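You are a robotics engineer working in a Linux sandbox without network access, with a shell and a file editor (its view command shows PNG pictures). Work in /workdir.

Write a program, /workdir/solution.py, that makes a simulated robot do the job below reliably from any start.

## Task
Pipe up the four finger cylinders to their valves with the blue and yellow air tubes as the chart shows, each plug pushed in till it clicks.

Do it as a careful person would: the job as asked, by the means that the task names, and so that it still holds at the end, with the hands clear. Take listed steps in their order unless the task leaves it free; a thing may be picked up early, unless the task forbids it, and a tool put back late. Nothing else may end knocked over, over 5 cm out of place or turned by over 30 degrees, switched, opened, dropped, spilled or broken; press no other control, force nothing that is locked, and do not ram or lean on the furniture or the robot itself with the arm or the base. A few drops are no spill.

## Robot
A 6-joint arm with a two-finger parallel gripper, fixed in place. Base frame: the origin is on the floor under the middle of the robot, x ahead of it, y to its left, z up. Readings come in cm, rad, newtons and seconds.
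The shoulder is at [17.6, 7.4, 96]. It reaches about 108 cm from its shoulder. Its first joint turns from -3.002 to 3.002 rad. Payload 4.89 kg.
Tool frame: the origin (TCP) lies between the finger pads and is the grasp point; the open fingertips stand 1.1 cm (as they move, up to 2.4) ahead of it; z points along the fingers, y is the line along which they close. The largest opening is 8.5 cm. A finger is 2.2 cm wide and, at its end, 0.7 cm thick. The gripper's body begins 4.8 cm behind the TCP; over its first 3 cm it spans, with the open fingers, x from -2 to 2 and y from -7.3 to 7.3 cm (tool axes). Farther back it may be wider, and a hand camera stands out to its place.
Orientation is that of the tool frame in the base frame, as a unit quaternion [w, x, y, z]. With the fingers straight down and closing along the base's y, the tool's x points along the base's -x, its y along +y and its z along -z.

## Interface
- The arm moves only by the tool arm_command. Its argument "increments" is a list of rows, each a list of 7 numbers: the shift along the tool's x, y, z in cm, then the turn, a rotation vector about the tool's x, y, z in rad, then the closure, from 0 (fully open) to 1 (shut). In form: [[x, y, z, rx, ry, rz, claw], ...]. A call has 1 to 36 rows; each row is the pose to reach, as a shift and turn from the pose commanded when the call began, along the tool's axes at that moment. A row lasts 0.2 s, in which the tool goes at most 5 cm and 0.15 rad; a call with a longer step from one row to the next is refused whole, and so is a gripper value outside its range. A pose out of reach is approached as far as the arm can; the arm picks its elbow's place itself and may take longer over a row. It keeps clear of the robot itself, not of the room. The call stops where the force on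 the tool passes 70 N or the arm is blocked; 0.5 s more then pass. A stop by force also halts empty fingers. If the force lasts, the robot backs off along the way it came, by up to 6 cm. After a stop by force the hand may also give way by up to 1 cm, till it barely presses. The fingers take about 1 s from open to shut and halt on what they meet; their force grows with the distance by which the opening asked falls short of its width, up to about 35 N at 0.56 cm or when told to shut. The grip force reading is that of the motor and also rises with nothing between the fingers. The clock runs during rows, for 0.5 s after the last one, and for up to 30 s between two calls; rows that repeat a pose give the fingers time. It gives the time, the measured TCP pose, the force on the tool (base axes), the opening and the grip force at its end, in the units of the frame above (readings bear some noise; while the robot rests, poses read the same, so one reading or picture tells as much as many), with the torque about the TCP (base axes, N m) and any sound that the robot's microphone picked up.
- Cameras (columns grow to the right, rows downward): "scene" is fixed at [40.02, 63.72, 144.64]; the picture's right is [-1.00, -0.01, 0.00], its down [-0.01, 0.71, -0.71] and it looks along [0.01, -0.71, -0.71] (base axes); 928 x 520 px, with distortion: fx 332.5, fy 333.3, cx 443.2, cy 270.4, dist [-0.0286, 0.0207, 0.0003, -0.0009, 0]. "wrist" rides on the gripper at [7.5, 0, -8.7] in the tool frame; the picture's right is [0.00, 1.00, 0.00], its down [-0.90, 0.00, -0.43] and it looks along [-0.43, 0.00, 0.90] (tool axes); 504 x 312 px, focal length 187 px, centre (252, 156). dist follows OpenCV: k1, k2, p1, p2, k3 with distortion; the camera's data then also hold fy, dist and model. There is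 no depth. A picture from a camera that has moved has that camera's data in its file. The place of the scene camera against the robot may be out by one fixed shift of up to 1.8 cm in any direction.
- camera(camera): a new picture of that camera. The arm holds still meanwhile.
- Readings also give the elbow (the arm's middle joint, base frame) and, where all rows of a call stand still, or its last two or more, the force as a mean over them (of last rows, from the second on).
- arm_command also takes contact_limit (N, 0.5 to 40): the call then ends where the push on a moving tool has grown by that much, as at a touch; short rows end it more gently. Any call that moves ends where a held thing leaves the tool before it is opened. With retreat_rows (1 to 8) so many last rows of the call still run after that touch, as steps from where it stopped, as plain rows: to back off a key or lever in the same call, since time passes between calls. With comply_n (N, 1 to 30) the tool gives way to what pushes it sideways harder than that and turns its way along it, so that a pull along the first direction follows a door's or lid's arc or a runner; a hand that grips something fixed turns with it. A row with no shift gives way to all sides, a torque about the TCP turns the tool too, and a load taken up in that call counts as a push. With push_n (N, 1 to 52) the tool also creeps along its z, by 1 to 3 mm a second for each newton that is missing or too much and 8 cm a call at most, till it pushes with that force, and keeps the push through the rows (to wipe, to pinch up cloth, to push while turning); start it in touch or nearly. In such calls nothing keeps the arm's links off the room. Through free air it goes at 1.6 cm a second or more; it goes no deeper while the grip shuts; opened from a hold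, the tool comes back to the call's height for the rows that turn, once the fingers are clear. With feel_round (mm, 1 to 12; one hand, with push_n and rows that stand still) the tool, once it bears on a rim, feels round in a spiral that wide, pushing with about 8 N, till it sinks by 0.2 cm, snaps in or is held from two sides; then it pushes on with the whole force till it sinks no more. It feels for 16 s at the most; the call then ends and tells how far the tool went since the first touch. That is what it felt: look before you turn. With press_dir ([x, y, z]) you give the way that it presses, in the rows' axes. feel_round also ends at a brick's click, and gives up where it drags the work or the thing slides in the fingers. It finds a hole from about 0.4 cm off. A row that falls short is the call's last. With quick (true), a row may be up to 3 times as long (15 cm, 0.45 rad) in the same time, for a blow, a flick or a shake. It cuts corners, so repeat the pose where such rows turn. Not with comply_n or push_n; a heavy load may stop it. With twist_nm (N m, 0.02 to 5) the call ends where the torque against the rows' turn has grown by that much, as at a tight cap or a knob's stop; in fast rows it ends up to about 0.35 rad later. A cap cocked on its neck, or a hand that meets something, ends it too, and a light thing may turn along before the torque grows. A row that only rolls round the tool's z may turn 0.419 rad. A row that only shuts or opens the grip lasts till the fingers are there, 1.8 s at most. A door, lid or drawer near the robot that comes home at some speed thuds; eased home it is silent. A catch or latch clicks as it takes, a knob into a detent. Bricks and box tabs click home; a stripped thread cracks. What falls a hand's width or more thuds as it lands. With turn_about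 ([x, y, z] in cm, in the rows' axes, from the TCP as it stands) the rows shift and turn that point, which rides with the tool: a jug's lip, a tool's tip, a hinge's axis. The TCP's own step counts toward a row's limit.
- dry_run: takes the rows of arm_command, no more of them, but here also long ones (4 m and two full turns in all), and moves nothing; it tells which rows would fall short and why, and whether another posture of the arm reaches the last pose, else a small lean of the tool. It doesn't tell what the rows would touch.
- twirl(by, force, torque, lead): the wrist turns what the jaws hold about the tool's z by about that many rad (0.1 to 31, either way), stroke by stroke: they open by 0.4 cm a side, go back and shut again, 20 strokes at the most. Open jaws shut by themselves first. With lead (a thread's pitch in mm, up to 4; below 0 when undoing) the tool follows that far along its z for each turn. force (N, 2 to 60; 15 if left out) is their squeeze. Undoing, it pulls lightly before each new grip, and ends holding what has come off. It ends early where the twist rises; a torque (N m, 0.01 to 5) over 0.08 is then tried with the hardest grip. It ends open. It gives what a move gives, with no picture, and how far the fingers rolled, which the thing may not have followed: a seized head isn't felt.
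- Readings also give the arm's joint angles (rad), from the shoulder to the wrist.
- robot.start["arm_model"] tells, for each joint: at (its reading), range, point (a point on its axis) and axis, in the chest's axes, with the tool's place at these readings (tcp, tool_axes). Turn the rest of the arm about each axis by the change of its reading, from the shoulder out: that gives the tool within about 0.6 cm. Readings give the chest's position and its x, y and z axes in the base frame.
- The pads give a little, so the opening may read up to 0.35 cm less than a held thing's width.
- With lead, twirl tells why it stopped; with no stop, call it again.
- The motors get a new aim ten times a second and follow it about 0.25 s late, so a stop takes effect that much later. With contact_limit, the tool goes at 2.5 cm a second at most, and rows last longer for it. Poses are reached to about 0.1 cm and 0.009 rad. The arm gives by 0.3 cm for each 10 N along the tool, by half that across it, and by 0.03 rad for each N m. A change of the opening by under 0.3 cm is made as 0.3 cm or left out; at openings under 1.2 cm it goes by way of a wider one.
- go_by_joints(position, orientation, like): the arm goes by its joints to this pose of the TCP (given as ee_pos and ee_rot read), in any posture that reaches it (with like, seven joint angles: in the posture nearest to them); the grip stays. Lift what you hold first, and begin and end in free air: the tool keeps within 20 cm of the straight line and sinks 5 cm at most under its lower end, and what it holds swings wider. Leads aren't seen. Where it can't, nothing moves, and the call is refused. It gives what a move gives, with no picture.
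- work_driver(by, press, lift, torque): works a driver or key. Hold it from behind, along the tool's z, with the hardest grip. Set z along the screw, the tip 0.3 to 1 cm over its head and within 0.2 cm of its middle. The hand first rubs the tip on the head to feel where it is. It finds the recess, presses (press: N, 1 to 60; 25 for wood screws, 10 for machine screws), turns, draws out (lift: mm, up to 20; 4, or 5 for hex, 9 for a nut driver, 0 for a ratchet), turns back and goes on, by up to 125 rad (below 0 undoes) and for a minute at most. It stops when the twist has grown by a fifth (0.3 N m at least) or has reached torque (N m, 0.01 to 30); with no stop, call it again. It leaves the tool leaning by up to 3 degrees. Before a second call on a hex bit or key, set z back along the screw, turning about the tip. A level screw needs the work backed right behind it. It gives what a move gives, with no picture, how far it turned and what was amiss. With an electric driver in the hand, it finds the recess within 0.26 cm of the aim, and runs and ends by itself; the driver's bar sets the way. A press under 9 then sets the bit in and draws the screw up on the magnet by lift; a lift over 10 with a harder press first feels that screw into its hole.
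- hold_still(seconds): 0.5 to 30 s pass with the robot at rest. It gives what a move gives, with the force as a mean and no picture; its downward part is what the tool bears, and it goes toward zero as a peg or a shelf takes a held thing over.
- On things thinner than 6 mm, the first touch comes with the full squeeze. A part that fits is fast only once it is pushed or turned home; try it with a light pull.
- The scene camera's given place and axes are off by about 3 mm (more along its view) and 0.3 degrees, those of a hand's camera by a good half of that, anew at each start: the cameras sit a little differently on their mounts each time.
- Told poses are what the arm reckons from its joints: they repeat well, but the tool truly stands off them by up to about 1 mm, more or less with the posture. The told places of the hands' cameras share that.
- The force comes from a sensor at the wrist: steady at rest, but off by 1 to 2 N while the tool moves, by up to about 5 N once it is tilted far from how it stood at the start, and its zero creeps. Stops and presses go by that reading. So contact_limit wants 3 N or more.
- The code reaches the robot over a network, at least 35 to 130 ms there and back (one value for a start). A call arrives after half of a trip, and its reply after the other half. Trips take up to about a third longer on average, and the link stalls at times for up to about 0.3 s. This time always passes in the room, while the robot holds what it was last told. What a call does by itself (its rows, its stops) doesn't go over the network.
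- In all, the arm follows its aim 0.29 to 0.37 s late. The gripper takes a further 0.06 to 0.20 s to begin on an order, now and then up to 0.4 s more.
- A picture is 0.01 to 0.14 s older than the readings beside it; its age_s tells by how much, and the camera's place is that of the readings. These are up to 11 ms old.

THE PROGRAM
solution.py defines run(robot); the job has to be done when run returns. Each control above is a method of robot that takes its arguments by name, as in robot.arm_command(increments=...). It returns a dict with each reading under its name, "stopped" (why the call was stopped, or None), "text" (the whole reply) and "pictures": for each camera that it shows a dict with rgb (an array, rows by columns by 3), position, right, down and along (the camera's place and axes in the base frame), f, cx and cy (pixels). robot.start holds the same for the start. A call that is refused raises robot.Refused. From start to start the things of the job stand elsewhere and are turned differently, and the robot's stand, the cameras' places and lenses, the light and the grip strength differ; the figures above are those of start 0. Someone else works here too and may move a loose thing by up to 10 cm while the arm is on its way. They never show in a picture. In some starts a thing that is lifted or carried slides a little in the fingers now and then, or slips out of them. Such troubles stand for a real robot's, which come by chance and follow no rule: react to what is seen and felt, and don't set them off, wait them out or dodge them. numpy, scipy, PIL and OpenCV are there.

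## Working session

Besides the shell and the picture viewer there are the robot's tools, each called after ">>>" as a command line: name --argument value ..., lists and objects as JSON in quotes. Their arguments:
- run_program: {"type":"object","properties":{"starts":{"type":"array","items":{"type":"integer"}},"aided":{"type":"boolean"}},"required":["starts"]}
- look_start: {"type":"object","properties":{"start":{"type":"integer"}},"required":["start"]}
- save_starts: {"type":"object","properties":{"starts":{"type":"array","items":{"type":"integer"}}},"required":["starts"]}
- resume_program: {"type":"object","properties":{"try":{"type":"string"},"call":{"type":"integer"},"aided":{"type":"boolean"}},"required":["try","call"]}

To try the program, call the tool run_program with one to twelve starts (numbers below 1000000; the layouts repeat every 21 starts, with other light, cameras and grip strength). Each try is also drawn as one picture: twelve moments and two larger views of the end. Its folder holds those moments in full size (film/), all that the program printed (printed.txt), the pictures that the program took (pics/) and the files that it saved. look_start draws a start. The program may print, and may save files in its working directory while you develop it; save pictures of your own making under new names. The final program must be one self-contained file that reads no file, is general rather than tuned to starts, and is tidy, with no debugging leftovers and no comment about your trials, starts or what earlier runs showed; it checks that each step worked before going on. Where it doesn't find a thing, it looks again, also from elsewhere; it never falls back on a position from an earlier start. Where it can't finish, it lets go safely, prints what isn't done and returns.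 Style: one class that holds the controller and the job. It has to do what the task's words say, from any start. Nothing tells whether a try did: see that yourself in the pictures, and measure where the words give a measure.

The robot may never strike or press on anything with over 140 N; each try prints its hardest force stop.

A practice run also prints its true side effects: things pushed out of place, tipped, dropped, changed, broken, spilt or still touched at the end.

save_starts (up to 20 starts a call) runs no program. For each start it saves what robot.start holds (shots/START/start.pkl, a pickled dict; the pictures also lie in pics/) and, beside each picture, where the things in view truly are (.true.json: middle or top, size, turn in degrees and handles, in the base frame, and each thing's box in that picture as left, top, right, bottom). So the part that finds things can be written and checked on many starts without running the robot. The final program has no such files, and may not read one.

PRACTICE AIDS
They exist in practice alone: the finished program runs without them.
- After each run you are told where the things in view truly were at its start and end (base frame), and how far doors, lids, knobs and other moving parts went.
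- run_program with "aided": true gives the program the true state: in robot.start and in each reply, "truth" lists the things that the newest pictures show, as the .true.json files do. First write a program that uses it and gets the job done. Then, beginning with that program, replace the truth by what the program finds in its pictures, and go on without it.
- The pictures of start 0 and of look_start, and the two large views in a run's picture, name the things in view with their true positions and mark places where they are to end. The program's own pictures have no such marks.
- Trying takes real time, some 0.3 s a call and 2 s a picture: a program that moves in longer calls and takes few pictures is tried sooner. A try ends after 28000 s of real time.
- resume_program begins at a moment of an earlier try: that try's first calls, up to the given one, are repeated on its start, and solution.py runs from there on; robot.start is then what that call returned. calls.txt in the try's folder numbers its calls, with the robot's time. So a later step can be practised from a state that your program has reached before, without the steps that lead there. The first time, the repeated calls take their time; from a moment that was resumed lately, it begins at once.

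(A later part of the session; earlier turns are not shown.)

```bash
cd /workdir && sed -n 1,420p solution.py
```

```text
"""Pipe four finger cylinders to their valves with blue and yellow air tubes.

The hand camera finds the plate, the chart and the plugs. A plug is taken by its
barrel with the hand leaning along it, stood upright over its port and pushed in
till the microphone hears it snap. Each tube is traced in the pictures, so that its
second plug goes to the partner of its first. Lengths are in cm, angles in rad.
"""
from functools import lru_cache
from itertools import combinations, groupby, permutations, product
from types import SimpleNamespace

import cv2
import numpy as np
from scipy import ndimage
from scipy.optimize import least_squares
from scipy.spatial.distance import cdist
from scipy.spatial.transform import Rotation

UP = np.array([0.0, 0.0, 1.0])
TABLE = 74.0

# The plate's frame: origin on the table under its middle, x to the rear, y to the left.
VALVE_Y = (9.6, 3.2, -3.2, -9.6)
CYLINDER_Y = (12.6, 4.2, -4.2, -12.6)
PORTS = {}
for index in range(4):
    PORTS["1234"[index], "blue"] = np.array([-11.6, VALVE_Y[index], 7.35])
    PORTS["1234"[index], "yellow"] = np.array([-7.6, VALVE_Y[index], 7.35])
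    PORTS["ABCD"[index], "blue"] = np.array([0.7, CYLINDER_Y[index], 7.0])
    PORTS["ABCD"[index], "yellow"] = np.array([8.0, CYLINDER_Y[index], 7.0])
# Blocks that stand on the table: x from, x to, y of the middle, half width, top, shade.
BLOCKS = [(-17.0, 17.0, 0.0, 17.5, 0.8, 0.8), (-13.1, -6.1, 0.0, 12.2, 2.6, 0.6),
          (-12.1, -9.0, 13.6, 1.4, 2.4, None), (-12.1, -9.0, -13.9, 1.7, 2.4, None)]
for index in range(4):
    BLOCKS += [(-13.1, -6.1, VALVE_Y[index], 1.3, 5.6, 0.55),
               (-15.8, -13.1, VALVE_Y[index], 1.35, 5.9, 0.1),
               (-15.5, -13.4, VALVE_Y[index], 1.05, 5.92, 0.85),
               (-0.7, 1.8, CYLINDER_Y[index], 2.0, 5.1, 0.2),
               (1.8, 6.8, CYLINDER_Y[index], 1.9, 5.0, 0.7),
               (6.8, 9.3, CYLINDER_Y[index], 2.0, 5.1, 0.2),
               (9.3, 12.6, CYLINDER_Y[index], 0.8, 3.8, None),
               (12.6, 14.2, CYLINDER_Y[index], 1.1, 6.5, 0.1)]
BLOCKS += [(x - 0.8, x + 0.8, y, 0.8, z, None) for x, y, z in PORTS.values()]
TABLE_FRONT, TABLE_BACK, TABLE_SIDE = -23.0, 48.0, 70.0

# The chart: its size and slope, and its blue dots from its lower left corner.
CHART_SIZE, CHART_DRAWING = (42.4, 30.3), 32.0
CHART_SLOPE = np.radians(60.0)
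CHART_VALVES = np.array([[x, 5.9] for x in (6.55, 11.55, 16.6, 21.6)])
CHART_CYLINDERS = np.array([[x, 16.2] for x in (4.15, 10.75, 17.35, 23.95)])

# A plug along its axis, from its middle towards its tip: from, to, radius.
STEM, NUT, BARREL = (0.55, 1.9, 0.29), (0.05, 0.55, 0.74), (-1.95, 0.05, 0.7)
BOOT, TUBE = (-2.45, -1.95, 0.32), (-3.6, -2.45, 0.2)
TIP, SEAT_DEPTH, PLUG_WIDTH = 1.95, 1.15, 1.4
TUBE_LENGTH, TUBE_WIDTH, TUBE_STEP = 35.2, 0.4, 0.8
ARCH_HEIGHT, HOIST_HEIGHT = 26.0, 40.0

# The arm: first axis, sideways offset of the wrist, links, joint ranges.
ARM_BASE = np.array([6.0, 0.0, 96.0])
WRIST_OFFSET, UPPER_ARM, FOREARM, WRIST_LINK, HAND_LENGTH = 13.4, 42.5, 39.2, 10.0, 24.2
JOINT_LOW = np.array([-2.9, -1.6, 0.2, -1.05, 0.3, -2.97])
JOINT_HIGH = np.array([2.9, 1.9, 2.78, 4.65, 2.84, 2.97])
CAMERA_PLACE = np.array([7.5, 0.0, -8.7])
CAMERA_AXES = np.array([[0.0, 1.0, 0.0], [-0.903, 0.0, -0.43], [-0.43, 0.0, 0.903]])
SIGHT = 52.0  # Farther off, a plug shows too small to be measured.
FULL_OPENING, PICK_OPENING, RELEASE_OPENING = 8.5, 3.0, 2.5


def unit(vector):
    vector = np.asarray(vector, float)
    return vector / np.maximum(np.linalg.norm(vector, axis=-1, keepdims=True), 1e-9)


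def level(vector):
    """The direction of a vector as seen from above."""
    return unit(vector * np.array([1.0, 1.0, 0.0]))


def turn(rotation_vector):
    return Rotation.from_rotvec(rotation_vector).as_matrix()


def heading(angle):
    return np.array([np.cos(angle), np.sin(angle), 0.0])


def frame(z, x):
    """The axes (columns) with this z and with x as near as may be to the given one."""
    z = unit(z)
    x = unit(x - z * np.dot(x, z))
    return np.column_stack([x, np.cross(z, x), z])


def angle_between(a, b):
    return np.arccos(np.clip(np.dot(unit(a), unit(b)), -1.0, 1.0))


def ramp(value, low, high):
    """0 up to low, 1 from high on, and a straight line between."""
    return np.clip((value - low) / (high - low), 0.0, 1.0)


def posture(position, axes, slack=0.0):
    """The joint angles (elbow up) for a tool pose and the arm's joint places, or None."""
    wrist = position - HAND_LENGTH * axes[:, 2]
    x, y, _ = wrist - ARM_BASE
    if np.hypot(x, y) < WRIST_OFFSET + 5.0:
        return None
    pan = np.arctan2(y, x) - np.arcsin(WRIST_OFFSET / np.hypot(x, y))
    out, across = heading(pan), heading(pan + np.pi / 2)
    link = unit(np.cross(axes[:, 2], across))
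    knuckle = wrist - WRIST_LINK * link
    far, high = (knuckle - ARM_BASE) @ out, knuckle[2] - ARM_BASE[2]
    cosine = (far ** 2 + high ** 2 - UPPER_ARM ** 2 - FOREARM ** 2) / (2 * UPPER_ARM * FOREARM)
    if abs(cosine) > 1.0:
        return None
    bend = np.arccos(cosine)
    lift = np.arctan2(far, high) - np.arctan2(FOREARM * np.sin(bend), UPPER_ARM + FOREARM * cosine)
    joints = np.array([pan, lift, bend, lift + bend + np.arctan2(link[2], link @ out),
                       np.arccos(axes[:, 2] @ across),
                       np.arctan2(np.cross(axes[:, 0], link) @ axes[:, 2], -link @ axes[:, 0])])
    if np.any(joints < JOINT_LOW - slack) or np.any(joints > JOINT_HIGH + slack):
        return None
    elbow = ARM_BASE + UPPER_ARM * (out * np.sin(lift) + UP * np.cos(lift))
    return SimpleNamespace(joints=joints, wrist=wrist, knuckle=knuckle, elbow=elbow, across=across)


def fingertip(opening):
    """How far the fingertips stand ahead of the TCP."""
    return np.sqrt(5.715 ** 2 - (opening / 2 - 0.49) ** 2) - 3.25


def hand_bars(opening):
    """The jaws' parts as bars in the tool's y-z plane: two ends, half thickness, half width."""
    tip, half = fingertip(opening), opening / 2
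    swing = np.arcsin(3.76 / 5.715) - np.arcsin((half - 0.49) / 5.715)
    joint = (3.06 + 3.17 * np.cos(swing - 0.12), -8.3 + 3.17 * np.sin(swing - 0.12))
    pivot, heel = (half + 0.78, tip - 4.5), (half + 2.57, tip - 5.1)
    bars = [((half + 0.36, tip - 0.36), (half + 0.36, tip - 3.9), 0.36, 1.1),
            ((half + 0.75, tip - 2.2), (half + 0.95, tip - 4.2), 0.4, 0.8),
            (pivot, heel, 0.65, 1.35), ((1.27, -7.66), pivot, 0.62, 1.95),
            (joint, heel, 0.65, 1.35), ((3.06, -8.3), joint, 0.65, 0.8)]
    mirrored = [((-a[0], a[1]), (-b[0], b[1]), thick, wide) for a, b, thick, wide in bars]
    return bars + mirrored + [((-1.2, -5.6), (1.2, -5.6), 0.8, 1.7), ((-2.4, -8.2), (2.4, -8.2), 1.3, 2.0)]


@lru_cache
def hand_balls(opening):
    """Balls (x, y, z, radius) in the tool frame that stand for the hand and its camera."""
    balls = []
    for start, end, thick, wide in hand_bars(opening):
        count = int(np.hypot(*np.subtract(end, start)) / (1.8 * thick)) + 2
        side = max(wide - 0.8 * thick, 0.0)
        balls += [(x, y, z, thick) for y, z in np.linspace(start, end, count) for x in (-side, 0.0, side)]
    balls += [(0.0, 0.0, z, 4.0) for z in (-12.0, -15.0, -18.0, -21.0, -24.0)] + [(0.0, 0.0, -26.5, 4.2)]
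    balls += [(x, y, -10.0, 1.3) for x, y in 2.6 * np.array([heading(a)[:2] for a in np.arange(8) * np.pi / 4])]
    balls += [(-4.6, y, z, 1.3) for y in (-1.2, 1.2) for z in (-9.2, -11.4)]
    balls += [(8.1, y, -9.9, 1.9) for y in (-0.7, 0.7)] + [(4.6, 0.0, -11.8, 0.7), (5.8, 0.0, -11.2, 0.7)]
    return np.array(balls)


def aimed(camera, direction, yaw, above):
    """The tool pose that has the camera here and this direction so far above the middle of its picture."""
    axes = frame(direction, -heading(yaw)) @ frame(CAMERA_AXES[2] - above * CAMERA_AXES[1], np.array([1.0, 0.0, 0.0])).T
    return camera - axes @ CAMERA_PLACE, axes


def between(start, end, step, swing):
    """Poses along the straight way from one pose to another, without the first."""
    rotation = Rotation.from_matrix(start[1].T @ end[1]).as_rotvec()
    count = int(max(np.linalg.norm(end[0] - start[0]) / step, np.linalg.norm(rotation) / swing)) + 1
    shares = np.arange(1, count + 1)[:, None] / count
    return list(zip(start[0] + shares * (end[0] - start[0]), start[1] @ turn(shares * rotation)))


def directions_around(count):
    """Directions spread evenly over the sphere, from the top down."""
    turns = np.arange(count)
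    rise = 1.0 - (2 * turns + 1) / count
    flat = np.sqrt(1.0 - rise ** 2)
    return np.column_stack([flat * np.cos(2.39996 * turns), flat * np.sin(2.39996 * turns), rise])


def gap_between(one, two, lever):
    """How far two poses are apart, with their turn counted at this lever."""
    return np.linalg.norm(one[0] - two[0]) + lever * np.linalg.norm(one[1] - two[1])


def project(view, points):
    """Pixel places (column, row) and depths of points."""
    local = (points - view.position) @ view.axes.T
    depth = np.maximum(local[..., 2], 1e-3)
    return view.centre + view.focal * local[..., :2] / depth[..., None], depth


def rays(view, pixels):
    """The directions in which these pixels look."""
    local = (np.asarray(pixels, float) - view.centre) / view.focal
    return unit(np.concatenate([local, np.ones_like(local[..., :1])], -1) @ view.axes)


def on_level(view, pixels, height):
    """Where these pixels' rays come down to a height."""
    directions = rays(view, pixels)
    return view.position + directions * ((height - view.position[2]) / np.minimum(directions[..., 2:], -0.05))


def sample(image, pixels):
    """An image's values at pixel places, zero outside it."""
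    flat = pixels.reshape(-1, 2)
    values = ndimage.map_coordinates(image, [flat[:, 1], flat[:, 0]], order=1, mode="constant")
    return values.reshape(pixels.shape[:-1])


def plug_cover(patch, shifts, axes, blur):
    """How far each ray of a patch sees a plug's coloured and its brass parts, for several poses of it."""
    cosine = axes @ patch.directions.T
    sine = np.sqrt(np.maximum(1.0 - cosine ** 2, 1e-4))
    aside = np.abs(axes @ patch.moments.T - np.cross(axes, shifts) @ patch.directions.T) / sine
    station = (axes @ patch.feet.T - (axes * shifts).sum(axis=1, keepdims=True)
               + cosine * (shifts @ patch.directions.T)) / sine ** 2
    covers = []
    for start, end, radius in (BARREL, BOOT, TUBE, STEM, NUT):
        chord = np.sqrt(np.maximum(radius ** 2 - aside ** 2, 0.0))
        inside = np.minimum(station - start, end - station) * sine
        cap = radius - np.sqrt(aside ** 2 + (np.minimum(inside, 0.0) / (np.abs(cosine) + 2e-3)) ** 2)
        margin = np.minimum(radius - aside, np.maximum(inside + chord * np.abs(cosine), cap))
        covers.append(0.5 + 0.5 * np.tanh(margin / blur))
    plastic, brass = np.max(covers[:3], axis=0), np.max(covers[3:], axis=0)
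    in_front = 0.5 + 0.5 * np.tanh(((station - NUT[0]) * sine - chord * cosine) / blur)
    share = brass * (1.0 - plastic * (1.0 - in_front))
    return np.minimum(plastic + brass, 1.0) - share, share


class Setback(Exception):
    """A step of the job did not work."""


class Piper:
    """The controller and the job."""

    def __init__(self, robot):
        self.robot = robot
        self.opening = FULL_OPENING
        self.mount_error = np.zeros(6)
        self.partner = {}
        self.filled = []
        self.plugs, self.strays = [], {}
        self.setbacks = 0
        self.held = None
        self.sounds, self.checked = [], 0
        self.random = np.random.default_rng(0)
        self.note(robot.start)
        self.open_view = self.make_view(robot.start["pictures"]["wrist"], FULL_OPENING)

    # ------------------------------------------------------------------ moving

    def note(self, reply):
        """Keep a reply's readings; tell why its call was stopped, if it was."""
        w, x, y, z = reply["ee_rot"]
        self.position = np.array(reply["ee_pos"], float)
        self.axes = Rotation.from_quat([x, y, z, w]).as_matrix()
        self.force = np.array(reply["force"], float)
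        self.torque = 100.0 * np.array(reply["wrist_torque"], float)
        self.width = reply["grip_width"]
        self.sounds.append(str(reply.get("heard", "")))
        return reply.get("stopped")

    def command(self, rows, **options):
        """Send rows of shifts and turns with the present grip; tell why the call stopped, if it did."""
        claw = 1.0 - self.opening / FULL_OPENING
        options = {name: np.asarray(value).tolist() for name, value in options.items() if value is not None}
        try:
            return self.note(self.robot.arm_command(increments=[[*map(float, row), claw] for row in rows], **options))
        except self.robot.Refused as refusal:
            raise Setback(f"a move was refused: {refusal}") from refusal

    def follow(self, poses, limit=None):
        """Run the tool through poses that lie a row apart; tell why it stopped, if it did."""
        for first in range(0, len(poses), 22):
            rows = [[*(position - self.position) @ self.axes, *Rotation.from_matrix(self.axes.T @ axes).as_rotvec()]
                    for position, axes in poses[first:first + 22]]
            stopped = self.command(rows, contact_limit=limit)
            if stopped:
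                return stopped
        return None

    def glide(self, position, axes=None, step=4.0, limit=None):
        """Go straight to a pose."""
        goal = position, self.axes if axes is None else axes
        return self.follow(between((self.position, self.axes), goal, step, 0.125), limit)

    def settle(self, position, axes):
        """Take out what a move left between the tool and its pose."""
        for _ in range(2):
            if np.linalg.norm(position - self.position) > 0.07 or np.abs(axes - self.axes).max() > 0.012:
                self.glide(position, axes, 1.0)

        self.opening = opening
        self.command([np.zeros(6)] * 2)

    def travel(self, position, axes, anchor=None, wary=False):
        """Go to a pose round whatever is in the way; where tubes may catch go gently, and give way to them."""
        way = self.plan_way(position, axes, anchor)
        if way is None:
            raise Setback("there is no free way")
        wary = bool(wary or self.held or self.heard("pop", self.checked))
        trail, limit = [(self.position, self.axes)] + way.poses, 7.0 + min(2.0 * np.linalg.norm(axes - self.axes), 3.0)
        for guarded, steps in groupby(range(len(way.poses)), lambda k: wary or any(way.risks[max(k - 1, 0):k + 2])):
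            if self.follow([way.poses[k] for k in steps], limit if guarded else None):
                reached = np.argmin([gap_between(pose, (self.position, self.axes), 10.0) for pose in trail])
                self.glide(*trail[max(reached - 2, 0)], 1.0)
                raise Setback("the hand met something on its way")

    def back_off(self, distance):
        """Draw the hand back along its fingers, as far as it is free to go."""
        for way in (-self.axes[:, 2], unit(UP - self.axes[:, 2]), unit(ARM_BASE + 20.0 * UP - self.position)):
            for length in (distance, 0.6 * distance):
                if self.clearance(self.position + length * way, self.axes, self.opening) > 0.3:
                    if self.glide(self.position + length * way, step=0.5, limit=7.0):
                        self.glide(self.position - 1.5 * way, step=0.5)
                    return

    def rise(self):
        """Lift the hand over the tubes' arches, stepping aside or turning away from a tube that catches on it."""
        start, axes = self.position, self.axes
        lift = max(TABLE + ARCH_HEIGHT + 2.0 - start[2], 0.0) * UP
        dodges = [(axes @ aside, axes) for aside in ((0, 0, 0), (0, 6, 0), (0, -6, 0), (5, 0, 0), (-6, 0, 0))]
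        dodges += [(0.0, axes @ swing) for swing in turn([(0, 0, 1.2), (0, 0, -1.2), (0, 0.6, 0), (0, -0.6, 0)])]
        for aside, turned in dodges:
            tops = [start + aside + lift - inward * level(start - ARM_BASE) for inward in (0.0, 6.0, 12.0, 18.0)]
            top = next((top for top in tops if self.clearance(top, turned, self.opening) > 2.0), tops[0])
            try:
                self.travel(start + aside, turned, wary=True)
                self.travel(top, turned, wary=True)
                return
            except Setback:
                continue
        if self.clearance(self.position + lift, self.axes, self.opening) > 0.0:
            self.glide(self.position + lift, step=0.5, limit=30.0)

    def look_at(self, target, offset, yaw=0.0):
        """A picture of a place from about this offset, or None where the hand can't get there."""
        for position, axes in self.view_poses(target, np.asarray(offset, float), yaw):
            try:
                self.travel(position, axes)
            except Setback:
                continue
            return self.picture()
        return None

    def picture(self):
        return self.make_view(self.robot.camera(camera="wrist")["pictures"]["wrist"], self.width)

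    # ------------------------------------------------------------------ pictures

    def make_view(self, picture, opening):
        """A hand picture with its colour maps and the part that the hand leaves free."""
        rgb = picture["rgb"].astype(np.float32)
        view = SimpleNamespace(rgb=rgb, focal=picture["f"], told_position=np.array(picture["position"], float),
                               told_axes=np.array([picture[k] for k in ("right", "down", "along")], float),
                               centre=np.array([picture["cx"], picture["cy"]]) - 0.5)
        self.mount(view)
        hidden = np.zeros(rgb.shape[:2], np.uint8)
        for start, end, thick, wide in hand_bars(opening):
            corners = np.array([(x, y + thick * np.cos(a), z + thick * np.sin(a)) for x in (-wide, wide)
                                for y, z in (start, end) for a in np.arange(8) * np.pi / 4])
            local = (corners - CAMERA_PLACE) @ CAMERA_AXES.T
            pixels = view.centre + view.focal * local[:, :2] / np.maximum(local[:, 2:], 0.5)
            cv2.fillConvexPoly(hidden, cv2.convexHull(np.round(pixels).astype(np.int32)), 1)
        view.free = (1 - cv2.dilate(hidden, np.ones((5, 5), np.uint8))).astype(np.float32)
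        red, green, blue = rgb.transpose(2, 0, 1)
        view.grey = rgb.mean(axis=2)
        light = rgb.max(axis=2) + 0.1 * np.median(view.grey[view.free > 0]) + 3.0
        view.green = (green - red) / light
        coolness, warmth = (blue - 0.5 * (red + green)) / light, (red - blue) / light
        usual = np.median(warmth[view.free > 0])
        ground = cv2.medianBlur((255 * ramp(warmth, -0.5, 1.0)).astype(np.uint8), 51) / 170.0 - 0.5
        view.colour = {"blue": ramp(coolness + 0.4 * usual, 0.05, 0.3).astype(np.float32),
                       "yellow": ramp(warmth - np.maximum(ground, usual), 0.12, 0.42).astype(np.float32)}
        view.warm = ramp(warmth - usual, 0.12, 0.42).astype(np.float32)
        return view

    def mount(self, view, error=None):
        """Place a view's camera, allowing for how it sits on its mount."""
        error = self.mount_error if error is None else error
        view.position = view.told_position + error[:3] @ view.told_axes
        view.axes = turn(error[3:]) @ view.told_axes

    def from_plate(self, points):
        return self.plate_origin + np.asarray(points, float) @ self.plate_axes.T

    def to_plate(self, points):
        return (np.asarray(points, float) - self.plate_origin) @ self.plate_axes

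    def set_plate(self, x, y, z, yaw):
        self.plate_origin, self.plate_axes = np.array([x, y, z]), turn(UP * yaw)

    # ------------------------------------------------------------------ the plate and the chart

    def find_plate(self, view):
        """Match the plate's pattern of light, dark and table green; tell how well it fits."""
        spots, shades = [], []
        for x, y in product(np.arange(-16.25, 16.5, 0.65), np.arange(-16.9, 17.0, 0.65)):
            over = [b for b in BLOCKS if b[0] <= x <= b[1] and abs(y - b[2]) <= b[3]]
            top = max(over, key=lambda block: block[4])
            if top[5] is not None:
                spots.append((x, y, top[4]))
                shades.append(top[5])
        spots, shades = np.array(spots), np.array(shades) - np.mean(shades)
        along = np.linspace(-16.0, 16.0, 17)
        rim = np.array([p for t in along for p in ((-17.0, t, 0.4), (t, 17.5, 0.4), (t, -17.5, 0.4))])
        outward = np.tile([(-1.5, 0.0, 0.0), (0.0, 1.5, 0.0), (0.0, -1.5, 0.0)], (len(along), 1))

        def scores(places, yaw, blur, stride):
            def read(image, points):
                pixels = project(view, places[:, None] + points @ turn(UP * yaw).T)[0]
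                return sample(image, pixels), sample(view.free, pixels)
```

>>> run_program --starts '[420,421,422,423,424,425,426,427,428,429,430,431]'

```text
start 420: the program ran to its end; ended at 1936 s after 704 calls; force stops 0; side effects: none; picture: runs/024_start420/film.png
truly, at the start (base frame, cm): blue air tube middle [63.2, 22.2, 74.3]; blue tube plug middle [62.9, 11.1, 74.7], turned 10.0 degrees; blue tube plug middle [67.1, 11.8, 74.7], turned 10.0 degrees; blue air tube middle [83.4, 20.9, 74.6]; blue tube plug middle [82.6, 9.2, 74.7], turned -3.0 degrees; blue tube plug middle [88.4, 11.5, 74.7], turned 17.0 degrees; blue air tube middle [79.7, -51.6, 74.3]; blue tube plug middle [73.5, -42.5, 74.7], turned 23.0 degrees; blue tube plug middle [77.3, -40.8, 74.7], turned 23.0 degrees; blue air tube middle [99.9, -42.3, 74.3]; blue tube plug middle [102.6, -31.6, 74.7], turned -25.0 degrees; blue tube plug middle [106.4, -33.4, 74.7], turned -25.0 degrees; yellow air tube middle [80.0, 18.7, 75.6]; yellow tube plug middle [73.8, 10.0, 74.7], turned 148.0 degrees; yellow tube plug middle [76.6, 8.4, 74.7], turned 165.0 degrees; yellow air tube middle [88.8, 24.2, 74.3]
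truly, at the end (base frame, cm): blue air tube middle [77.0, -7.1, 82.5]; blue tube plug middle [70.3, -5.4, 82.2], turned -179.0 degrees; blue tube plug middle [82.7, -10.8, 81.8], turned 150.0 degrees; blue air tube middle [73.9, -4.7, 83.7]; blue tube plug middle [70.3, -11.8, 82.2], turned -180.0 degrees; blue tube plug middle [82.7, -2.4, 81.8], turned 135.0 degrees; blue air tube middle [77.1, -23.3, 85.3]; blue tube plug middle [70.3, -24.6, 82.3], turned -1.0 degrees; blue tube plug middle [82.7, -19.2, 81.8], turned -89.0 degrees; blue air tube middle [74.1, -26.3, 86.5]; blue tube plug middle [70.3, -18.2, 82.2], turned -45.0 degrees; blue tube plug middle [82.7, -27.6, 81.8], turned 32.0 degrees; yellow air tube middle [84.0, -8.7, 91.2]; yellow tube plug middle [89.9, -2.4, 81.8], turned 45.0 degrees; yellow tube plug middle [74.3, -11.8, 82.2], turned -166.0 degrees; yellow air tube middle [82.1, -11.7, 90.0]

start 421: the program ran to its end; ended at 2268 s after 778 calls; force stops 0; side effects: none; picture: runs/024_start421/film.png
truly, at the start (base frame, cm): blue air tube middle [48.1, 19.6, 74.3]; blue tube plug middle [48.1, 8.6, 74.7], turned 11.0 degrees; blue tube plug middle [52.2, 9.4, 74.7], turned 11.0 degrees; blue air tube middle [69.2, 19.3, 75.2]; blue tube plug middle [65.7, 9.6, 74.7], turned 154.0 degrees; blue tube plug middle [69.4, 8.4, 74.7], turned -174.0 degrees; blue air tube middle [60.5, -58.5, 74.4]; blue tube plug middle [57.6, -47.5, 74.7], turned 7.0 degrees; blue tube plug middle [61.8, -47.8, 74.7], turned 5.0 degrees; blue air tube middle [78.7, -56.9, 74.3]; blue tube plug middle [75.9, -46.2, 74.7], turned 4.0 degrees; blue tube plug middle [80.0, -45.9, 74.7], turned 4.0 degrees; yellow air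 tube middle [58.0, 13.3, 74.3]; yellow tube plug middle [56.4, 2.4, 74.7], turned 3.0 degrees; yellow tube plug middle [60.6, 2.6, 74.7], turned 3.0 degrees; yellow air tube middle [71.7, 13.6, 74.3]
truly, at the end (base frame, cm): blue air tube middle [63.1, -11.2, 82.6]; blue tube plug middle [55.3, -10.4, 82.2], turned -180.0 degrees; blue tube plug middle [67.7, -15.8, 81.8], turned 150.0 degrees; blue air tube middle [61.2, -10.0, 91.4]; blue tube plug middle [55.3, -16.8, 82.2], turned -179.0 degrees; blue tube plug middle [67.7, -7.4, 81.8], turned -58.0 degrees; blue air tube middle [60.4, -31.4, 90.2]; blue tube plug middle [55.3, -23.2, 82.2], turned -15.0 degrees; blue tube plug middle [67.7, -32.6, 81.8], turned -118.0 degrees; blue air tube middle [64.8, -29.9, 83.2]; blue tube plug middle [55.2, -29.6, 82.2], turned 43.0 degrees; blue tube plug middle [67.7, -24.2, 81.8], turned 74.0 degrees; yellow air tube middle [67.6, -12.4, 82.4]; yellow tube plug middle [59.3, -10.4, 82.2], turned 180.0 degrees; yellow tube plug middle [74.9, -15.8, 81.8], turned 149.0 degrees; yellow air tube middle [65.2, -9.3, 85.5]
yellow tube 4 to C: the fingers did not close on the plug's barrel

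start 422: the program ran to its end; ended at 1664 s after 618 calls; force stops 0; side effects: none; picture: runs/024_start422/film.png
truly, at the start (base frame, cm): blue air tube middle [52.1, 29.3, 74.3]; blue tube plug middle [49.9, 18.5, 74.7], turned 0.0 degrees; blue tube plug middle [54.1, 18.4, 74.7], turned 0.0 degrees; blue air tube middle [68.7, 29.0, 74.3]; blue tube plug middle [67.1, 18.0, 74.7], turned 3.0 degrees; blue tube plug middle [71.3, 18.2, 74.7], turned 3.0 degrees; blue air tube middle [60.6, -42.3, 74.3]; blue tube plug middle [58.7, -31.4, 74.7], turned -1.0 degrees; blue tube plug middle [62.9, -31.5, 74.7], turned -1.0 degrees; blue air tube middle [75.7, -44.1, 74.4]; blue tube plug middle [77.8, -34.0, 74.7], turned -118.0 degrees; blue tube plug middle [81.4, -33.9, 74.7], turned -18.0 degrees; yellow air tube middle [62.3, 33.0, 74.3]; yellow tube plug middle [55.6, 24.3, 74.7], turned -27.0 degrees; yellow tube plug middle [59.3, 22.4, 74.7], turned -27.0 degrees; yellow air tube middle [86.4, 31.7, 74.3]
truly, at the end (base frame, cm): blue air tube middle [59.7, -3.7, 83.7]; blue tube plug middle [67.7, -0.9, 81.8], turned 14.0 degrees; blue tube plug middle [55.3, 4.5, 82.2], turned 178.0 degrees; blue air tube middle [58.9, 6.0, 84.5]; blue tube plug middle [55.3, -1.8, 82.2], turned -134.0 degrees; blue tube plug middle [67.7, 7.6, 81.8], turned 165.0 degrees; blue air tube middle [63.0, -15.2, 83.6]; blue tube plug middle [55.3, -14.6, 82.3], turned 0.0 degrees; blue tube plug middle [67.7, -9.2, 81.8], turned 30.0 degrees; blue air tube middle [58.7, -16.3, 85.2]; blue tube plug middle [55.3, -8.2, 82.2], turned 2.0 degrees; blue tube plug middle [67.7, -17.6, 81.8], turned 75.0 degrees; yellow air tube middle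 [65.8, -3.1, 85.1]; yellow tube plug middle [74.9, -0.9, 81.8], turned 15.0 degrees; yellow tube plug middle [59.3, 4.6, 82.2], turned -180.0 degrees; yellow air tube middle [65.2, 5.5, 85.0]

start 423: the program ran to its end; ended at 1854 s after 637 calls; force stops 0; side effects: none; picture: runs/024_start423/film.png
truly, at the start (base frame, cm): blue air tube middle [58.5, 27.2, 74.3]; blue tube plug middle [59.0, 16.2, 74.7], turned 14.0 degrees; blue tube plug middle [63.1, 17.2, 74.7], turned 14.0 degrees; blue air tube middle [79.0, 32.7, 74.5]; blue tube plug middle [76.2, 22.8, 74.7], turned -17.0 degrees; blue tube plug middle [77.6, 21.5, 74.7], turned -34.0 degrees; blue air tube middle [66.7, -41.3, 74.3]; blue tube plug middle [67.3, -30.3, 74.7], turned -14.0 degrees; blue tube plug middle [71.4, -31.1, 74.7], turned -15.0 degrees; blue air tube middle [87.4, -40.0, 74.3]; blue tube plug middle [87.6, -28.9, 74.7], turned -12.0 degrees; blue tube plug middle [91.7, -29.8, 74.7], turned -12.0 degrees; yellow air tube middle [73.4, 33.2, 74.4]; yellow tube plug middle [66.3, 24.6, 74.7], turned -23.0 degrees; yellow tube plug middle [70.1, 22.8, 74.7], turned -30.0 degrees; yellow air tube middle [83.1, 32.1, 74.4]
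truly, at the end (base frame, cm): blue air tube middle [71.8, 3.1, 82.4]; blue tube plug middle [65.3, 4.6, 82.2], turned -179.0 degrees; blue tube plug middle [77.6, -0.8, 81.8], turned 151.0 degrees; blue air tube middle [75.3, 1.0, 90.1]; blue tube plug middle [77.7, 7.6, 81.8], turned -167.0 degrees; blue tube plug middle [65.3, -1.8, 82.2], turned 0.0 degrees; blue air tube middle [71.7, -12.4, 82.7]; blue tube plug middle [65.3, -14.6, 82.2], turned 0.0 degrees; blue tube plug middle [77.7, -9.2, 81.8], turned 31.0 degrees; blue air tube middle [68.9, -15.9, 84.7]; blue tube plug middle [65.3, -8.2, 82.2], turned 0.0 degrees; blue tube plug middle [77.7, -17.6, 81.8], turned 14.0 degrees; yellow air tube middle [76.1, -3.1, 86.2]; yellow tube plug middle [84.9, -0.8, 81.8], turned 29.0 degrees; yellow tube plug middle [69.3, 4.6, 82.2], turned -180.0 degrees; yellow air tube middle [77.4, 4.4, 86.2]

start 424: the program ran to its end; ended at 1868 s after 694 calls; force stops 0; side effects: none; picture: runs/024_start424/film.png
truly, at the start (base frame, cm): blue air tube middle [49.3, 27.0, 74.2]; blue tube plug middle [53.0, 16.6, 74.7], turned 19.0 degrees; blue tube plug middle [56.7, 18.8, 74.7], turned 36.0 degrees; blue air tube middle [76.4, 29.6, 74.4]; blue tube plug middle [71.6, 19.6, 74.7], turned -24.0 degrees; blue tube plug middle [75.8, 18.7, 74.7], turned -15.0 degrees; blue air tube middle [61.9, -50.4, 74.3]; blue tube plug middle [62.3, -39.3, 74.7], turned -13.0 degrees; blue tube plug middle [66.3, -40.2, 74.7], turned -12.0 degrees; blue air tube middle [86.5, -47.9, 74.3]; blue tube plug middle [85.0, -37.0, 74.7], turned -3.0 degrees; blue tube plug middle [89.2, -37.2, 74.7], turned -3.0 degrees; yellow air tube middle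 [73.6, 24.4, 74.3]; yellow tube plug middle [67.2, 15.7, 74.7], turned -21.0 degrees; yellow tube plug middle [70.8, 13.6, 74.7], turned -26.0 degrees; yellow air tube middle [85.6, 23.8, 74.3]
truly, at the end (base frame, cm): blue air tube middle [64.0, 0.7, 84.2]; blue tube plug middle [60.3, -6.8, 82.2], turned -179.0 degrees; blue tube plug middle [72.7, 2.6, 81.8], turned 166.0 degrees; blue air tube middle [67.1, -2.2, 82.3]; blue tube plug middle [60.3, -0.4, 82.2], turned 166.0 degrees; blue tube plug middle [72.7, -5.8, 81.8], turned 151.0 degrees; blue air tube middle [66.9, -17.7, 82.5]; blue tube plug middle [60.3, -19.6, 82.2], turned -1.0 degrees; blue tube plug middle [72.7, -14.2, 81.8], turned 29.0 degrees; blue air tube middle [69.5, -14.4, 86.1]; blue tube plug middle [72.7, -22.7, 81.8], turned -177.0 degrees; blue tube plug middle [60.3, -13.2, 82.2], turned 0.0 degrees; yellow air tube middle [71.1, -8.0, 84.9]; yellow tube plug middle [79.9, -5.8, 81.8], turned 15.0 degrees; yellow tube plug middle [64.3, -0.4, 82.2], turned 179.0 degrees; yellow air tube middle [70.0, 0.4, 85.0]

start 425: the program ran to its end; ended at 1812 s after 676 calls; force stops 0; side effects: none; picture: runs/024_start425/film.png
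truly, at the start (base frame, cm): blue air tube middle [49.4, 27.2, 74.3]; blue tube plug middle [43.8, 17.7, 74.7], turned -20.0 degrees; blue tube plug middle [47.8, 16.3, 74.7], turned -19.0 degrees; blue air tube middle [67.0, 22.2, 74.3]; blue tube plug middle [60.7, 13.0, 74.7], turned -24.0 degrees; blue tube plug middle [64.7, 11.5, 74.7], turned -24.0 degrees; blue air tube middle [54.9, -48.3, 74.5]; blue tube plug middle [52.6, -37.3, 74.7], turned 4.0 degrees; blue tube plug middle [56.9, -37.6, 74.7], turned -88.0 degrees; blue air tube middle [75.7, -44.8, 74.3]; blue tube plug middle [74.9, -33.8, 74.7], turned -7.0 degrees; blue tube plug middle [79.1, -34.3, 74.7], turned -7.0 degrees; yellow air tube middle [56.5, 25.7, 74.3]; yellow tube plug middle [52.7, 15.3, 74.7], turned -9.0 degrees; yellow tube plug middle [56.8, 14.7, 74.7], turned -9.0 degrees; yellow air tube middle [75.4, 29.0, 74.6]
truly, at the end (base frame, cm): blue air tube middle [60.0, -5.0, 89.2]; blue tube plug middle [62.7, 2.6, 81.8], turned 44.0 degrees; blue tube plug middle [50.3, -6.8, 82.2], turned -150.0 degrees; blue air tube middle [58.4, -2.0, 83.0]; blue tube plug middle [50.3, -0.4, 82.2], turned 151.0 degrees; blue tube plug middle [62.7, -5.8, 81.9], turned 151.0 degrees; blue air tube middle [57.4, -17.4, 81.9]; blue tube plug middle [50.3, -19.6, 82.2], turned 2.0 degrees; blue tube plug middle [62.7, -14.2, 81.8], turned 29.0 degrees; blue air tube middle [55.6, -20.1, 84.7]; blue tube plug middle [50.3, -13.2, 82.2], turned 16.0 degrees; blue tube plug middle [62.7, -22.6, 81.8], turned 46.0 degrees; yellow air tube middle [62.8, -2.7, 82.6]; yellow tube plug middle [54.3, -0.4, 82.2], turned 165.0 degrees; yellow tube plug middle [69.9, -5.8, 81.8], turned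 153.0 degrees; yellow air tube middle [64.3, -4.8, 89.9]

start 426: the program ran to its end; ended at 2172 s after 751 calls; force stops 0; side effects: none; picture: runs/024_start426/film.png
truly, at the start (base frame, cm): blue air tube middle [50.9, 20.4, 74.3]; blue tube plug middle [47.5, 9.9, 74.7], turned -7.0 degrees; blue tube plug middle [51.7, 9.4, 74.7], turned -7.0 degrees; blue air tube middle [72.6, 20.5, 74.3]; blue tube plug middle [66.4, 11.4, 74.7], turned -24.0 degrees; blue tube plug middle [70.3, 9.7, 74.7], turned -23.0 degrees; blue air tube middle [59.1, -50.8, 74.3]; blue tube plug middle [57.9, -39.8, 74.7], turned -5.0 degrees; blue tube plug middle [62.1, -40.2, 74.7], turned -5.0 degrees; blue air tube middle [86.7, -52.0, 74.3]; blue tube plug middle [79.9, -43.3, 74.7], turned 28.0 degrees; blue tube plug middle [83.6, -41.4, 74.7], turned 28.0 degrees; yellow air tube middle [59.0, 23.6, 74.3]; yellow tube plug middle [56.6, 12.8, 74.7], turned -2.0 degrees; yellow tube plug middle [60.8, 12.6, 74.7], turned -2.0 degrees; yellow air tube middle [80.6, 18.3, 74.3]
truly, at the end (base frame, cm): blue air tube middle [59.9, -13.5, 83.5]; blue tube plug middle [67.7, -10.9, 81.8], turned 16.0 degrees; blue tube plug middle [55.3, -5.4, 82.2], turned -180.0 degrees; blue air tube middle [58.8, -3.8, 84.6]; blue tube plug middle [55.3, -11.8, 82.2], turned -150.0 degrees; blue tube plug middle [67.7, -2.4, 81.8], turned 165.0 degrees; blue air tube middle [63.1, -21.2, 82.0]; blue tube plug middle [55.3, -24.6, 82.2], turned 15.0 degrees; blue tube plug middle [67.7, -19.2, 81.8], turned -15.0 degrees; blue air tube middle [61.9, -25.0, 85.4]; blue tube plug middle [55.3, -18.2, 82.2], turned 90.0 degrees; blue tube plug middle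 [67.7, -27.6, 81.8], turned -15.0 degrees; yellow air tube middle [67.7, -7.3, 82.6]; yellow tube plug middle [59.3, -5.4, 82.2], turned -180.0 degrees; yellow tube plug middle [74.9, -10.8, 81.8], turned 153.0 degrees; yellow air tube middle [64.5, -4.3, 85.3]

start 427: the program ran to its end; ended at 2063 s after 719 calls; force stops 0; side effects: none; picture: runs/024_start427/film.png
truly, at the start (base frame, cm): blue air tube middle [63.7, 23.8, 74.3]; blue tube plug middle [64.8, 12.8, 74.7], turned 17.0 degrees; blue tube plug middle [68.8, 14.0, 74.7], turned 17.0 degrees; blue air tube middle [84.7, 22.4, 74.3]; blue tube plug middle [82.2, 11.7, 74.7], turned -2.0 degrees; blue tube plug middle [86.4, 11.5, 74.7], turned -2.0 degrees; blue air tube middle [74.9, -43.4, 74.3]; blue tube plug middle [73.3, -32.4, 74.7], turned -3.0 degrees; blue tube plug middle [77.5, -32.6, 74.7], turned -3.0 degrees; blue air tube middle [93.0, -44.6, 74.3]; blue tube plug middle [93.3, -33.5, 74.7], turned -12.0 degrees; blue tube plug middle [97.4, -34.5, 74.7], turned -12.0 degrees; yellow air tube middle [78.7, 24.8, 74.3]; yellow tube plug middle [74.4, 14.6, 74.7], turned -12.0 degrees; yellow tube plug middle [78.5, 13.8, 74.7], turned -12.0 degrees; yellow air tube middle [94.8, 27.1, 74.3]
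truly, at the end (base frame, cm): blue air tube middle [74.0, 0.9, 85.0]; blue tube plug middle [70.3, -6.8, 82.2], turned -179.0 degrees; blue tube plug middle [82.7, 2.5, 81.8], turned 165.0 degrees; blue air tube middle [78.1, 0.1, 82.6]; blue tube plug middle [70.3, -0.4, 82.2], turned 163.0 degrees; blue tube plug middle [82.7, -5.8, 81.8], turned 149.0 degrees; blue air tube middle [78.8, -21.6, 84.5]; blue tube plug middle [70.3, -19.6, 82.2], turned -1.0 degrees; blue tube plug middle [82.7, -14.3, 81.8], turned 150.0 degrees; blue air tube middle [75.4, -21.7, 90.0]; blue tube plug middle [82.7, -22.7, 81.8], turned 120.0 degrees; blue tube plug middle [70.3, -13.2, 82.2], turned -1.0 degrees; yellow air tube middle [82.8, -2.5, 82.4]; yellow tube plug middle [74.3, -0.4, 82.2], turned -179.0 degrees; yellow tube plug middle [89.9, -5.8, 81.8], turned 164.0 degrees; yellow air tube middle [80.0, 0.5, 85.3]

start 428: the program ran to its end; ended at 1842 s after 654 calls; force stops 0; side effects: none; picture: runs/024_start428/film.png
truly, at the start (base frame, cm): blue air tube middle [52.8, 22.6, 74.3]; blue tube plug middle [52.9, 11.6, 74.7], turned 12.0 degrees; blue tube plug middle [57.0, 12.4, 74.7], turned 12.0 degrees; blue air tube middle [69.5, 24.0, 74.3]; blue tube plug middle [70.8, 12.4, 74.7], turned 19.0 degrees; blue tube plug middle [74.7, 15.0, 74.7], turned 10.0 degrees; blue air tube middle [66.7, -52.5, 74.3]; blue tube plug middle [62.2, -42.4, 74.7], turned 13.0 degrees; blue tube plug middle [66.3, -41.5, 74.7], turned 13.0 degrees; blue air tube middle [83.1, -52.8, 74.3]; blue tube plug middle [80.0, -42.2, 74.7], turned 6.0 degrees; blue tube plug middle [84.2, -41.8, 74.7], turned 6.0 degrees; yellow air tube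 middle [65.7, 24.1, 74.5]; yellow tube plug middle [58.6, 15.8, 74.7], turned -25.0 degrees; yellow tube plug middle [65.3, 12.3, 74.7], turned -52.0 degrees; yellow air tube middle [90.3, 19.9, 74.3]
truly, at the end (base frame, cm): blue air tube middle [67.6, -7.0, 82.1]; blue tube plug middle [60.3, -5.4, 82.2], turned 180.0 degrees; blue tube plug middle [72.7, -10.8, 81.8], turned 152.0 degrees; blue air tube middle [64.0, -4.2, 84.6]; blue tube plug middle [60.3, -11.8, 82.2], turned -179.0 degrees; blue tube plug middle [72.7, -2.4, 81.8], turned 165.0 degrees; blue air tube middle [68.3, -24.3, 83.4]; blue tube plug middle [60.3, -24.6, 82.2], turned 2.0 degrees; blue tube plug middle [72.7, -19.3, 81.8], turned 15.0 degrees; blue air tube middle [69.6, -21.2, 88.8]; blue tube plug middle [72.7, -27.6, 81.8], turned 180.0 degrees; blue tube plug middle [60.3, -18.2, 82.2], turned 1.0 degrees; yellow air tube middle [71.1, -13.1, 85.8]; yellow tube plug middle [79.9, -10.8, 81.8], turned 17.0 degrees; yellow tube plug middle [64.3, -5.4, 82.2], turned 179.0 degrees; yellow air tube middle [69.8, -4.4, 85.2]

start 429: the program ran to its end; ended at 1827 s after 630 calls; force stops 0; side effects: none; picture: runs/024_start429/film.png
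truly, at the start (base frame, cm): blue air tube middle [59.4, 29.0, 74.3]; blue tube plug middle [55.0, 18.8, 74.7], turned -12.0 degrees; blue tube plug middle [59.1, 17.9, 74.7], turned -12.0 degrees; blue air tube middle [72.1, 31.1, 74.3]; blue tube plug middle [72.5, 20.7, 74.7], turned 15.0 degrees; blue tube plug middle [75.5, 20.2, 74.7], turned 12.0 degrees; blue air tube middle [63.8, -38.7, 74.4]; blue tube plug middle [61.9, -27.9, 74.7], turned 2.0 degrees; blue tube plug middle [65.6, -27.7, 74.7], turned -1.0 degrees; blue air tube middle [77.5, -39.5, 74.3]; blue tube plug middle [80.6, -28.9, 74.7], turned -27.0 degrees; blue tube plug middle [84.4, -30.8, 74.7], turned -27.0 degrees; yellow air tube middle [62.2, 29.3, 74.7]; yellow tube plug middle [61.8, 18.8, 74.8], turned -101.0 degrees; yellow tube plug middle [66.0, 19.2, 74.7], turned -155.0 degrees; yellow air tube middle [81.6, 30.3, 74.3]
truly, at the end (base frame, cm): blue air tube middle [64.6, -3.8, 84.0]; blue tube plug middle [72.7, -0.9, 81.8], turned 14.0 degrees; blue tube plug middle [60.3, 4.5, 82.2], turned 179.0 degrees; blue air tube middle [65.0, 5.9, 83.7]; blue tube plug middle [60.3, -1.8, 82.2], turned -151.0 degrees; blue tube plug middle [72.7, 7.6, 81.8], turned 163.0 degrees; blue air tube middle [67.9, -14.0, 82.8]; blue tube plug middle [60.3, -14.6, 82.2], turned 0.0 degrees; blue tube plug middle [72.7, -9.2, 81.8], turned 28.0 degrees; blue air tube middle [64.0, -15.9, 84.0]; blue tube plug middle [60.3, -8.2, 82.2], turned -31.0 degrees; blue tube plug middle [72.7, -17.6, 81.8], turned 43.0 degrees; yellow air tube middle [72.1, 2.9, 82.7]; yellow tube plug middle [79.9, -0.8, 81.8], turned -29.0 degrees; yellow tube plug middle [64.3, 4.6, 82.2], turned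 -1.0 degrees; yellow air tube middle [69.3, 5.8, 84.9]

start 430: the program ran to its end; ended at 1788 s after 635 calls; force stops 0; side effects: none; picture: runs/024_start430/film.png
truly, at the start (base frame, cm): blue air tube middle [54.2, 30.3, 74.3]; blue tube plug middle [51.9, 19.5, 74.7], turned -1.0 degrees; blue tube plug middle [56.0, 19.4, 74.7], turned -1.0 degrees; blue air tube middle [74.9, 34.9, 74.3]; blue tube plug middle [69.0, 25.5, 74.7], turned -21.0 degrees; blue tube plug middle [72.9, 24.0, 74.7], turned -21.0 degrees; blue air tube middle [65.9, -39.0, 74.3]; blue tube plug middle [63.4, -28.2, 74.7], turned 2.0 degrees; blue tube plug middle [67.6, -28.0, 74.7], turned 2.0 degrees; blue air tube middle [86.0, -42.0, 74.3]; blue tube plug middle [82.6, -31.5, 74.7], turned 7.0 degrees; blue tube plug middle [86.7, -30.9, 74.7], turned 7.0 degrees; yellow air tube middle [62.6, 27.8, 74.3]; yellow tube plug middle [63.4, 16.8, 74.7], turned 15.0 degrees; yellow tube plug middle [67.5, 17.9, 74.7], turned 15.0 degrees; yellow air tube middle [85.9, 33.5, 74.3]
truly, at the end (base frame, cm): blue air tube middle [65.0, -3.3, 84.2]; blue tube plug middle [72.7, -0.8, 81.8], turned 15.0 degrees; blue tube plug middle [60.3, 4.6, 82.2], turned 180.0 degrees; blue air tube middle [63.2, 6.8, 86.0]; blue tube plug middle [60.3, -1.7, 82.2], turned -102.0 degrees; blue tube plug middle [72.7, 7.6, 81.8], turned 107.0 degrees; blue air tube middle [67.2, -12.6, 82.3]; blue tube plug middle [60.3, -14.6, 82.2], turned 0.0 degrees; blue tube plug middle [72.7, -9.2, 81.8], turned 31.0 degrees; blue air tube middle [63.9, -15.8, 84.3]; blue tube plug middle [60.3, -8.2, 82.2], turned -28.0 degrees; blue tube plug middle [72.7, -17.6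, 81.9], turned 44.0 degrees; yellow air tube middle [73.6, 2.9, 83.4]; yellow tube plug middle [64.3, 4.6, 82.2], turned -165.0 degrees; yellow tube plug middle [79.9, -0.8, 81.8], turned 152.0 degrees; yellow air tube middle [69.4, 5.7, 84.5]

start 431: the program ran to its end; ended at 1676 s after 637 calls; force stops 0; side effects: none; picture: runs/024_start431/film.png
truly, at the start (base frame, cm): blue air tube middle [46.2, 33.6, 74.3]; blue tube plug middle [43.5, 22.8, 74.7], turned -3.0 degrees; blue tube plug middle [47.7, 22.6, 74.7], turned -3.0 degrees; blue air tube middle [64.8, 32.7, 74.3]; blue tube plug middle [62.0, 22.0, 74.7], turned -4.0 degrees; blue tube plug middle [66.2, 21.7, 74.7], turned -4.0 degrees; blue air tube middle [54.3, -33.0, 74.3]; blue tube plug middle [53.4, -22.0, 74.7], turned -6.0 degrees; blue tube plug middle [57.5, -22.4, 74.7], turned -6.0 degrees; blue air tube middle [73.6, -33.6, 74.3]; blue tube plug middle [69.3, -23.4, 74.7], turned 12.0 degrees; blue tube plug middle [73.4, -22.5, 74.7], turned 12.0 degrees; yellow air tube middle [53.2, 35.0, 74.3]; yellow tube plug middle [52.3, 24.0, 74.7], turned 6.0 degrees; yellow tube plug middle [56.5, 24.4, 74.7], turned 6.0 degrees; yellow air tube middle [79.7, 35.0, 74.3]
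truly, at the end (base frame, cm): blue air tube middle [58.5, 6.7, 91.6]; blue tube plug middle [62.7, 12.6, 81.8], turned 120.0 degrees; blue tube plug middle [50.3, 3.2, 82.2], turned -149.0 degrees; blue air tube middle [59.4, 8.1, 83.1]; blue tube plug middle [50.3, 9.6, 82.2], turned 166.0 degrees; blue tube plug middle [62.7, 4.1, 81.8], turned -152.0 degrees; blue air tube middle [58.2, -9.1, 83.5]; blue tube plug middle [50.3, -9.6, 82.3], turned 15.0 degrees; blue tube plug middle [62.7, -4.2, 81.8], turned 32.0 degrees; blue air tube middle [54.0, -11.2, 84.7]; blue tube plug middle [50.3, -3.2, 82.2], turned -29.0 degrees; blue tube plug middle [62.7, -12.7, 81.8], turned 47.0 degrees; yellow air tube middle [62.7, 7.6, 82.5]; yellow tube plug middle [54.3, 9.6, 82.2], turned 179.0 degrees; yellow tube plug middle [69.9, 4.1, 81.8], turned 152.0 degrees; yellow air tube middle [60.3, 10.5, 85.6]
blue tube 1 to B: the hand met something on its way
```

```bash
cd /workdir && for s in 420 421 422 423 424 425 426 427 428 429 430 431; do echo "== $s"; cat runs/024_start$s/printed.txt; ls runs/024_start$s/pics/*_wrist.png | tail -3 | xargs -n1 basename | tr '\n' ' '; echo; grep -c -i "pop" runs/024_start$s/calls.txt; done; ls runs/024_start420 runs/024_start420/film; tail -20 runs/024_start420/calls.txt | cut -c1-200
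```

```text
== 420
761_wrist.png 763_wrist.png 765_wrist.png 
0
== 421
yellow tube 4 to C: the fingers did not close on the plug's barrel
835_wrist.png 837_wrist.png 840_wrist.png 
0
== 422
670_wrist.png 672_wrist.png 674_wrist.png 
0
== 423
693_wrist.png 695_wrist.png 697_wrist.png 
0
== 424
750_wrist.png 752_wrist.png 754_wrist.png 
0
== 425
729_wrist.png 733_wrist.png 735_wrist.png 
0
== 426
805_wrist.png 807_wrist.png 810_wrist.png 
0
== 427
776_wrist.png 778_wrist.png 781_wrist.png 
0
== 428
710_wrist.png 712_wrist.png 714_wrist.png 
0
== 429
683_wrist.png 685_wrist.png 687_wrist.png 
0
== 430
689_wrist.png 691_wrist.png 693_wrist.png 
0
== 431
blue tube 1 to B: the hand met something on its way
689_wrist.png 691_wrist.png 694_wrist.png 
0
runs/024_start420:
calls.txt
film
film.png
pics
printed.txt
solution.py

runs/024_start420/film:
00_0s.png
01_42s.png
02_108s.png
03_158s.png
04_292s.png
05_425s.png
06_680s.png
07_944s.png
08_1171s.png
09_1372s.png
10_1699s.png
11_1936s.png
685 1898.3 s arm_command
686 1906.0 s arm_command
687 1907.1 s arm_command
688 1908.7 s arm_command
689 1909.7 s arm_command
690 1911.1 s arm_command
691 1914.0 s arm_command
692 1921.0 s arm_command
693 1923.3 s arm_command
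694 1923.3 s camera
695 1925.2 s arm_command
696 1925.3 s camera
697 1929.0 s arm_command
698 1929.0 s camera
699 1931.3 s arm_command
700 1931.4 s camera
701 1933.7 s arm_command
702 1933.7 s camera
703 1936.2 s arm_command
704 1936.3 s camera
```

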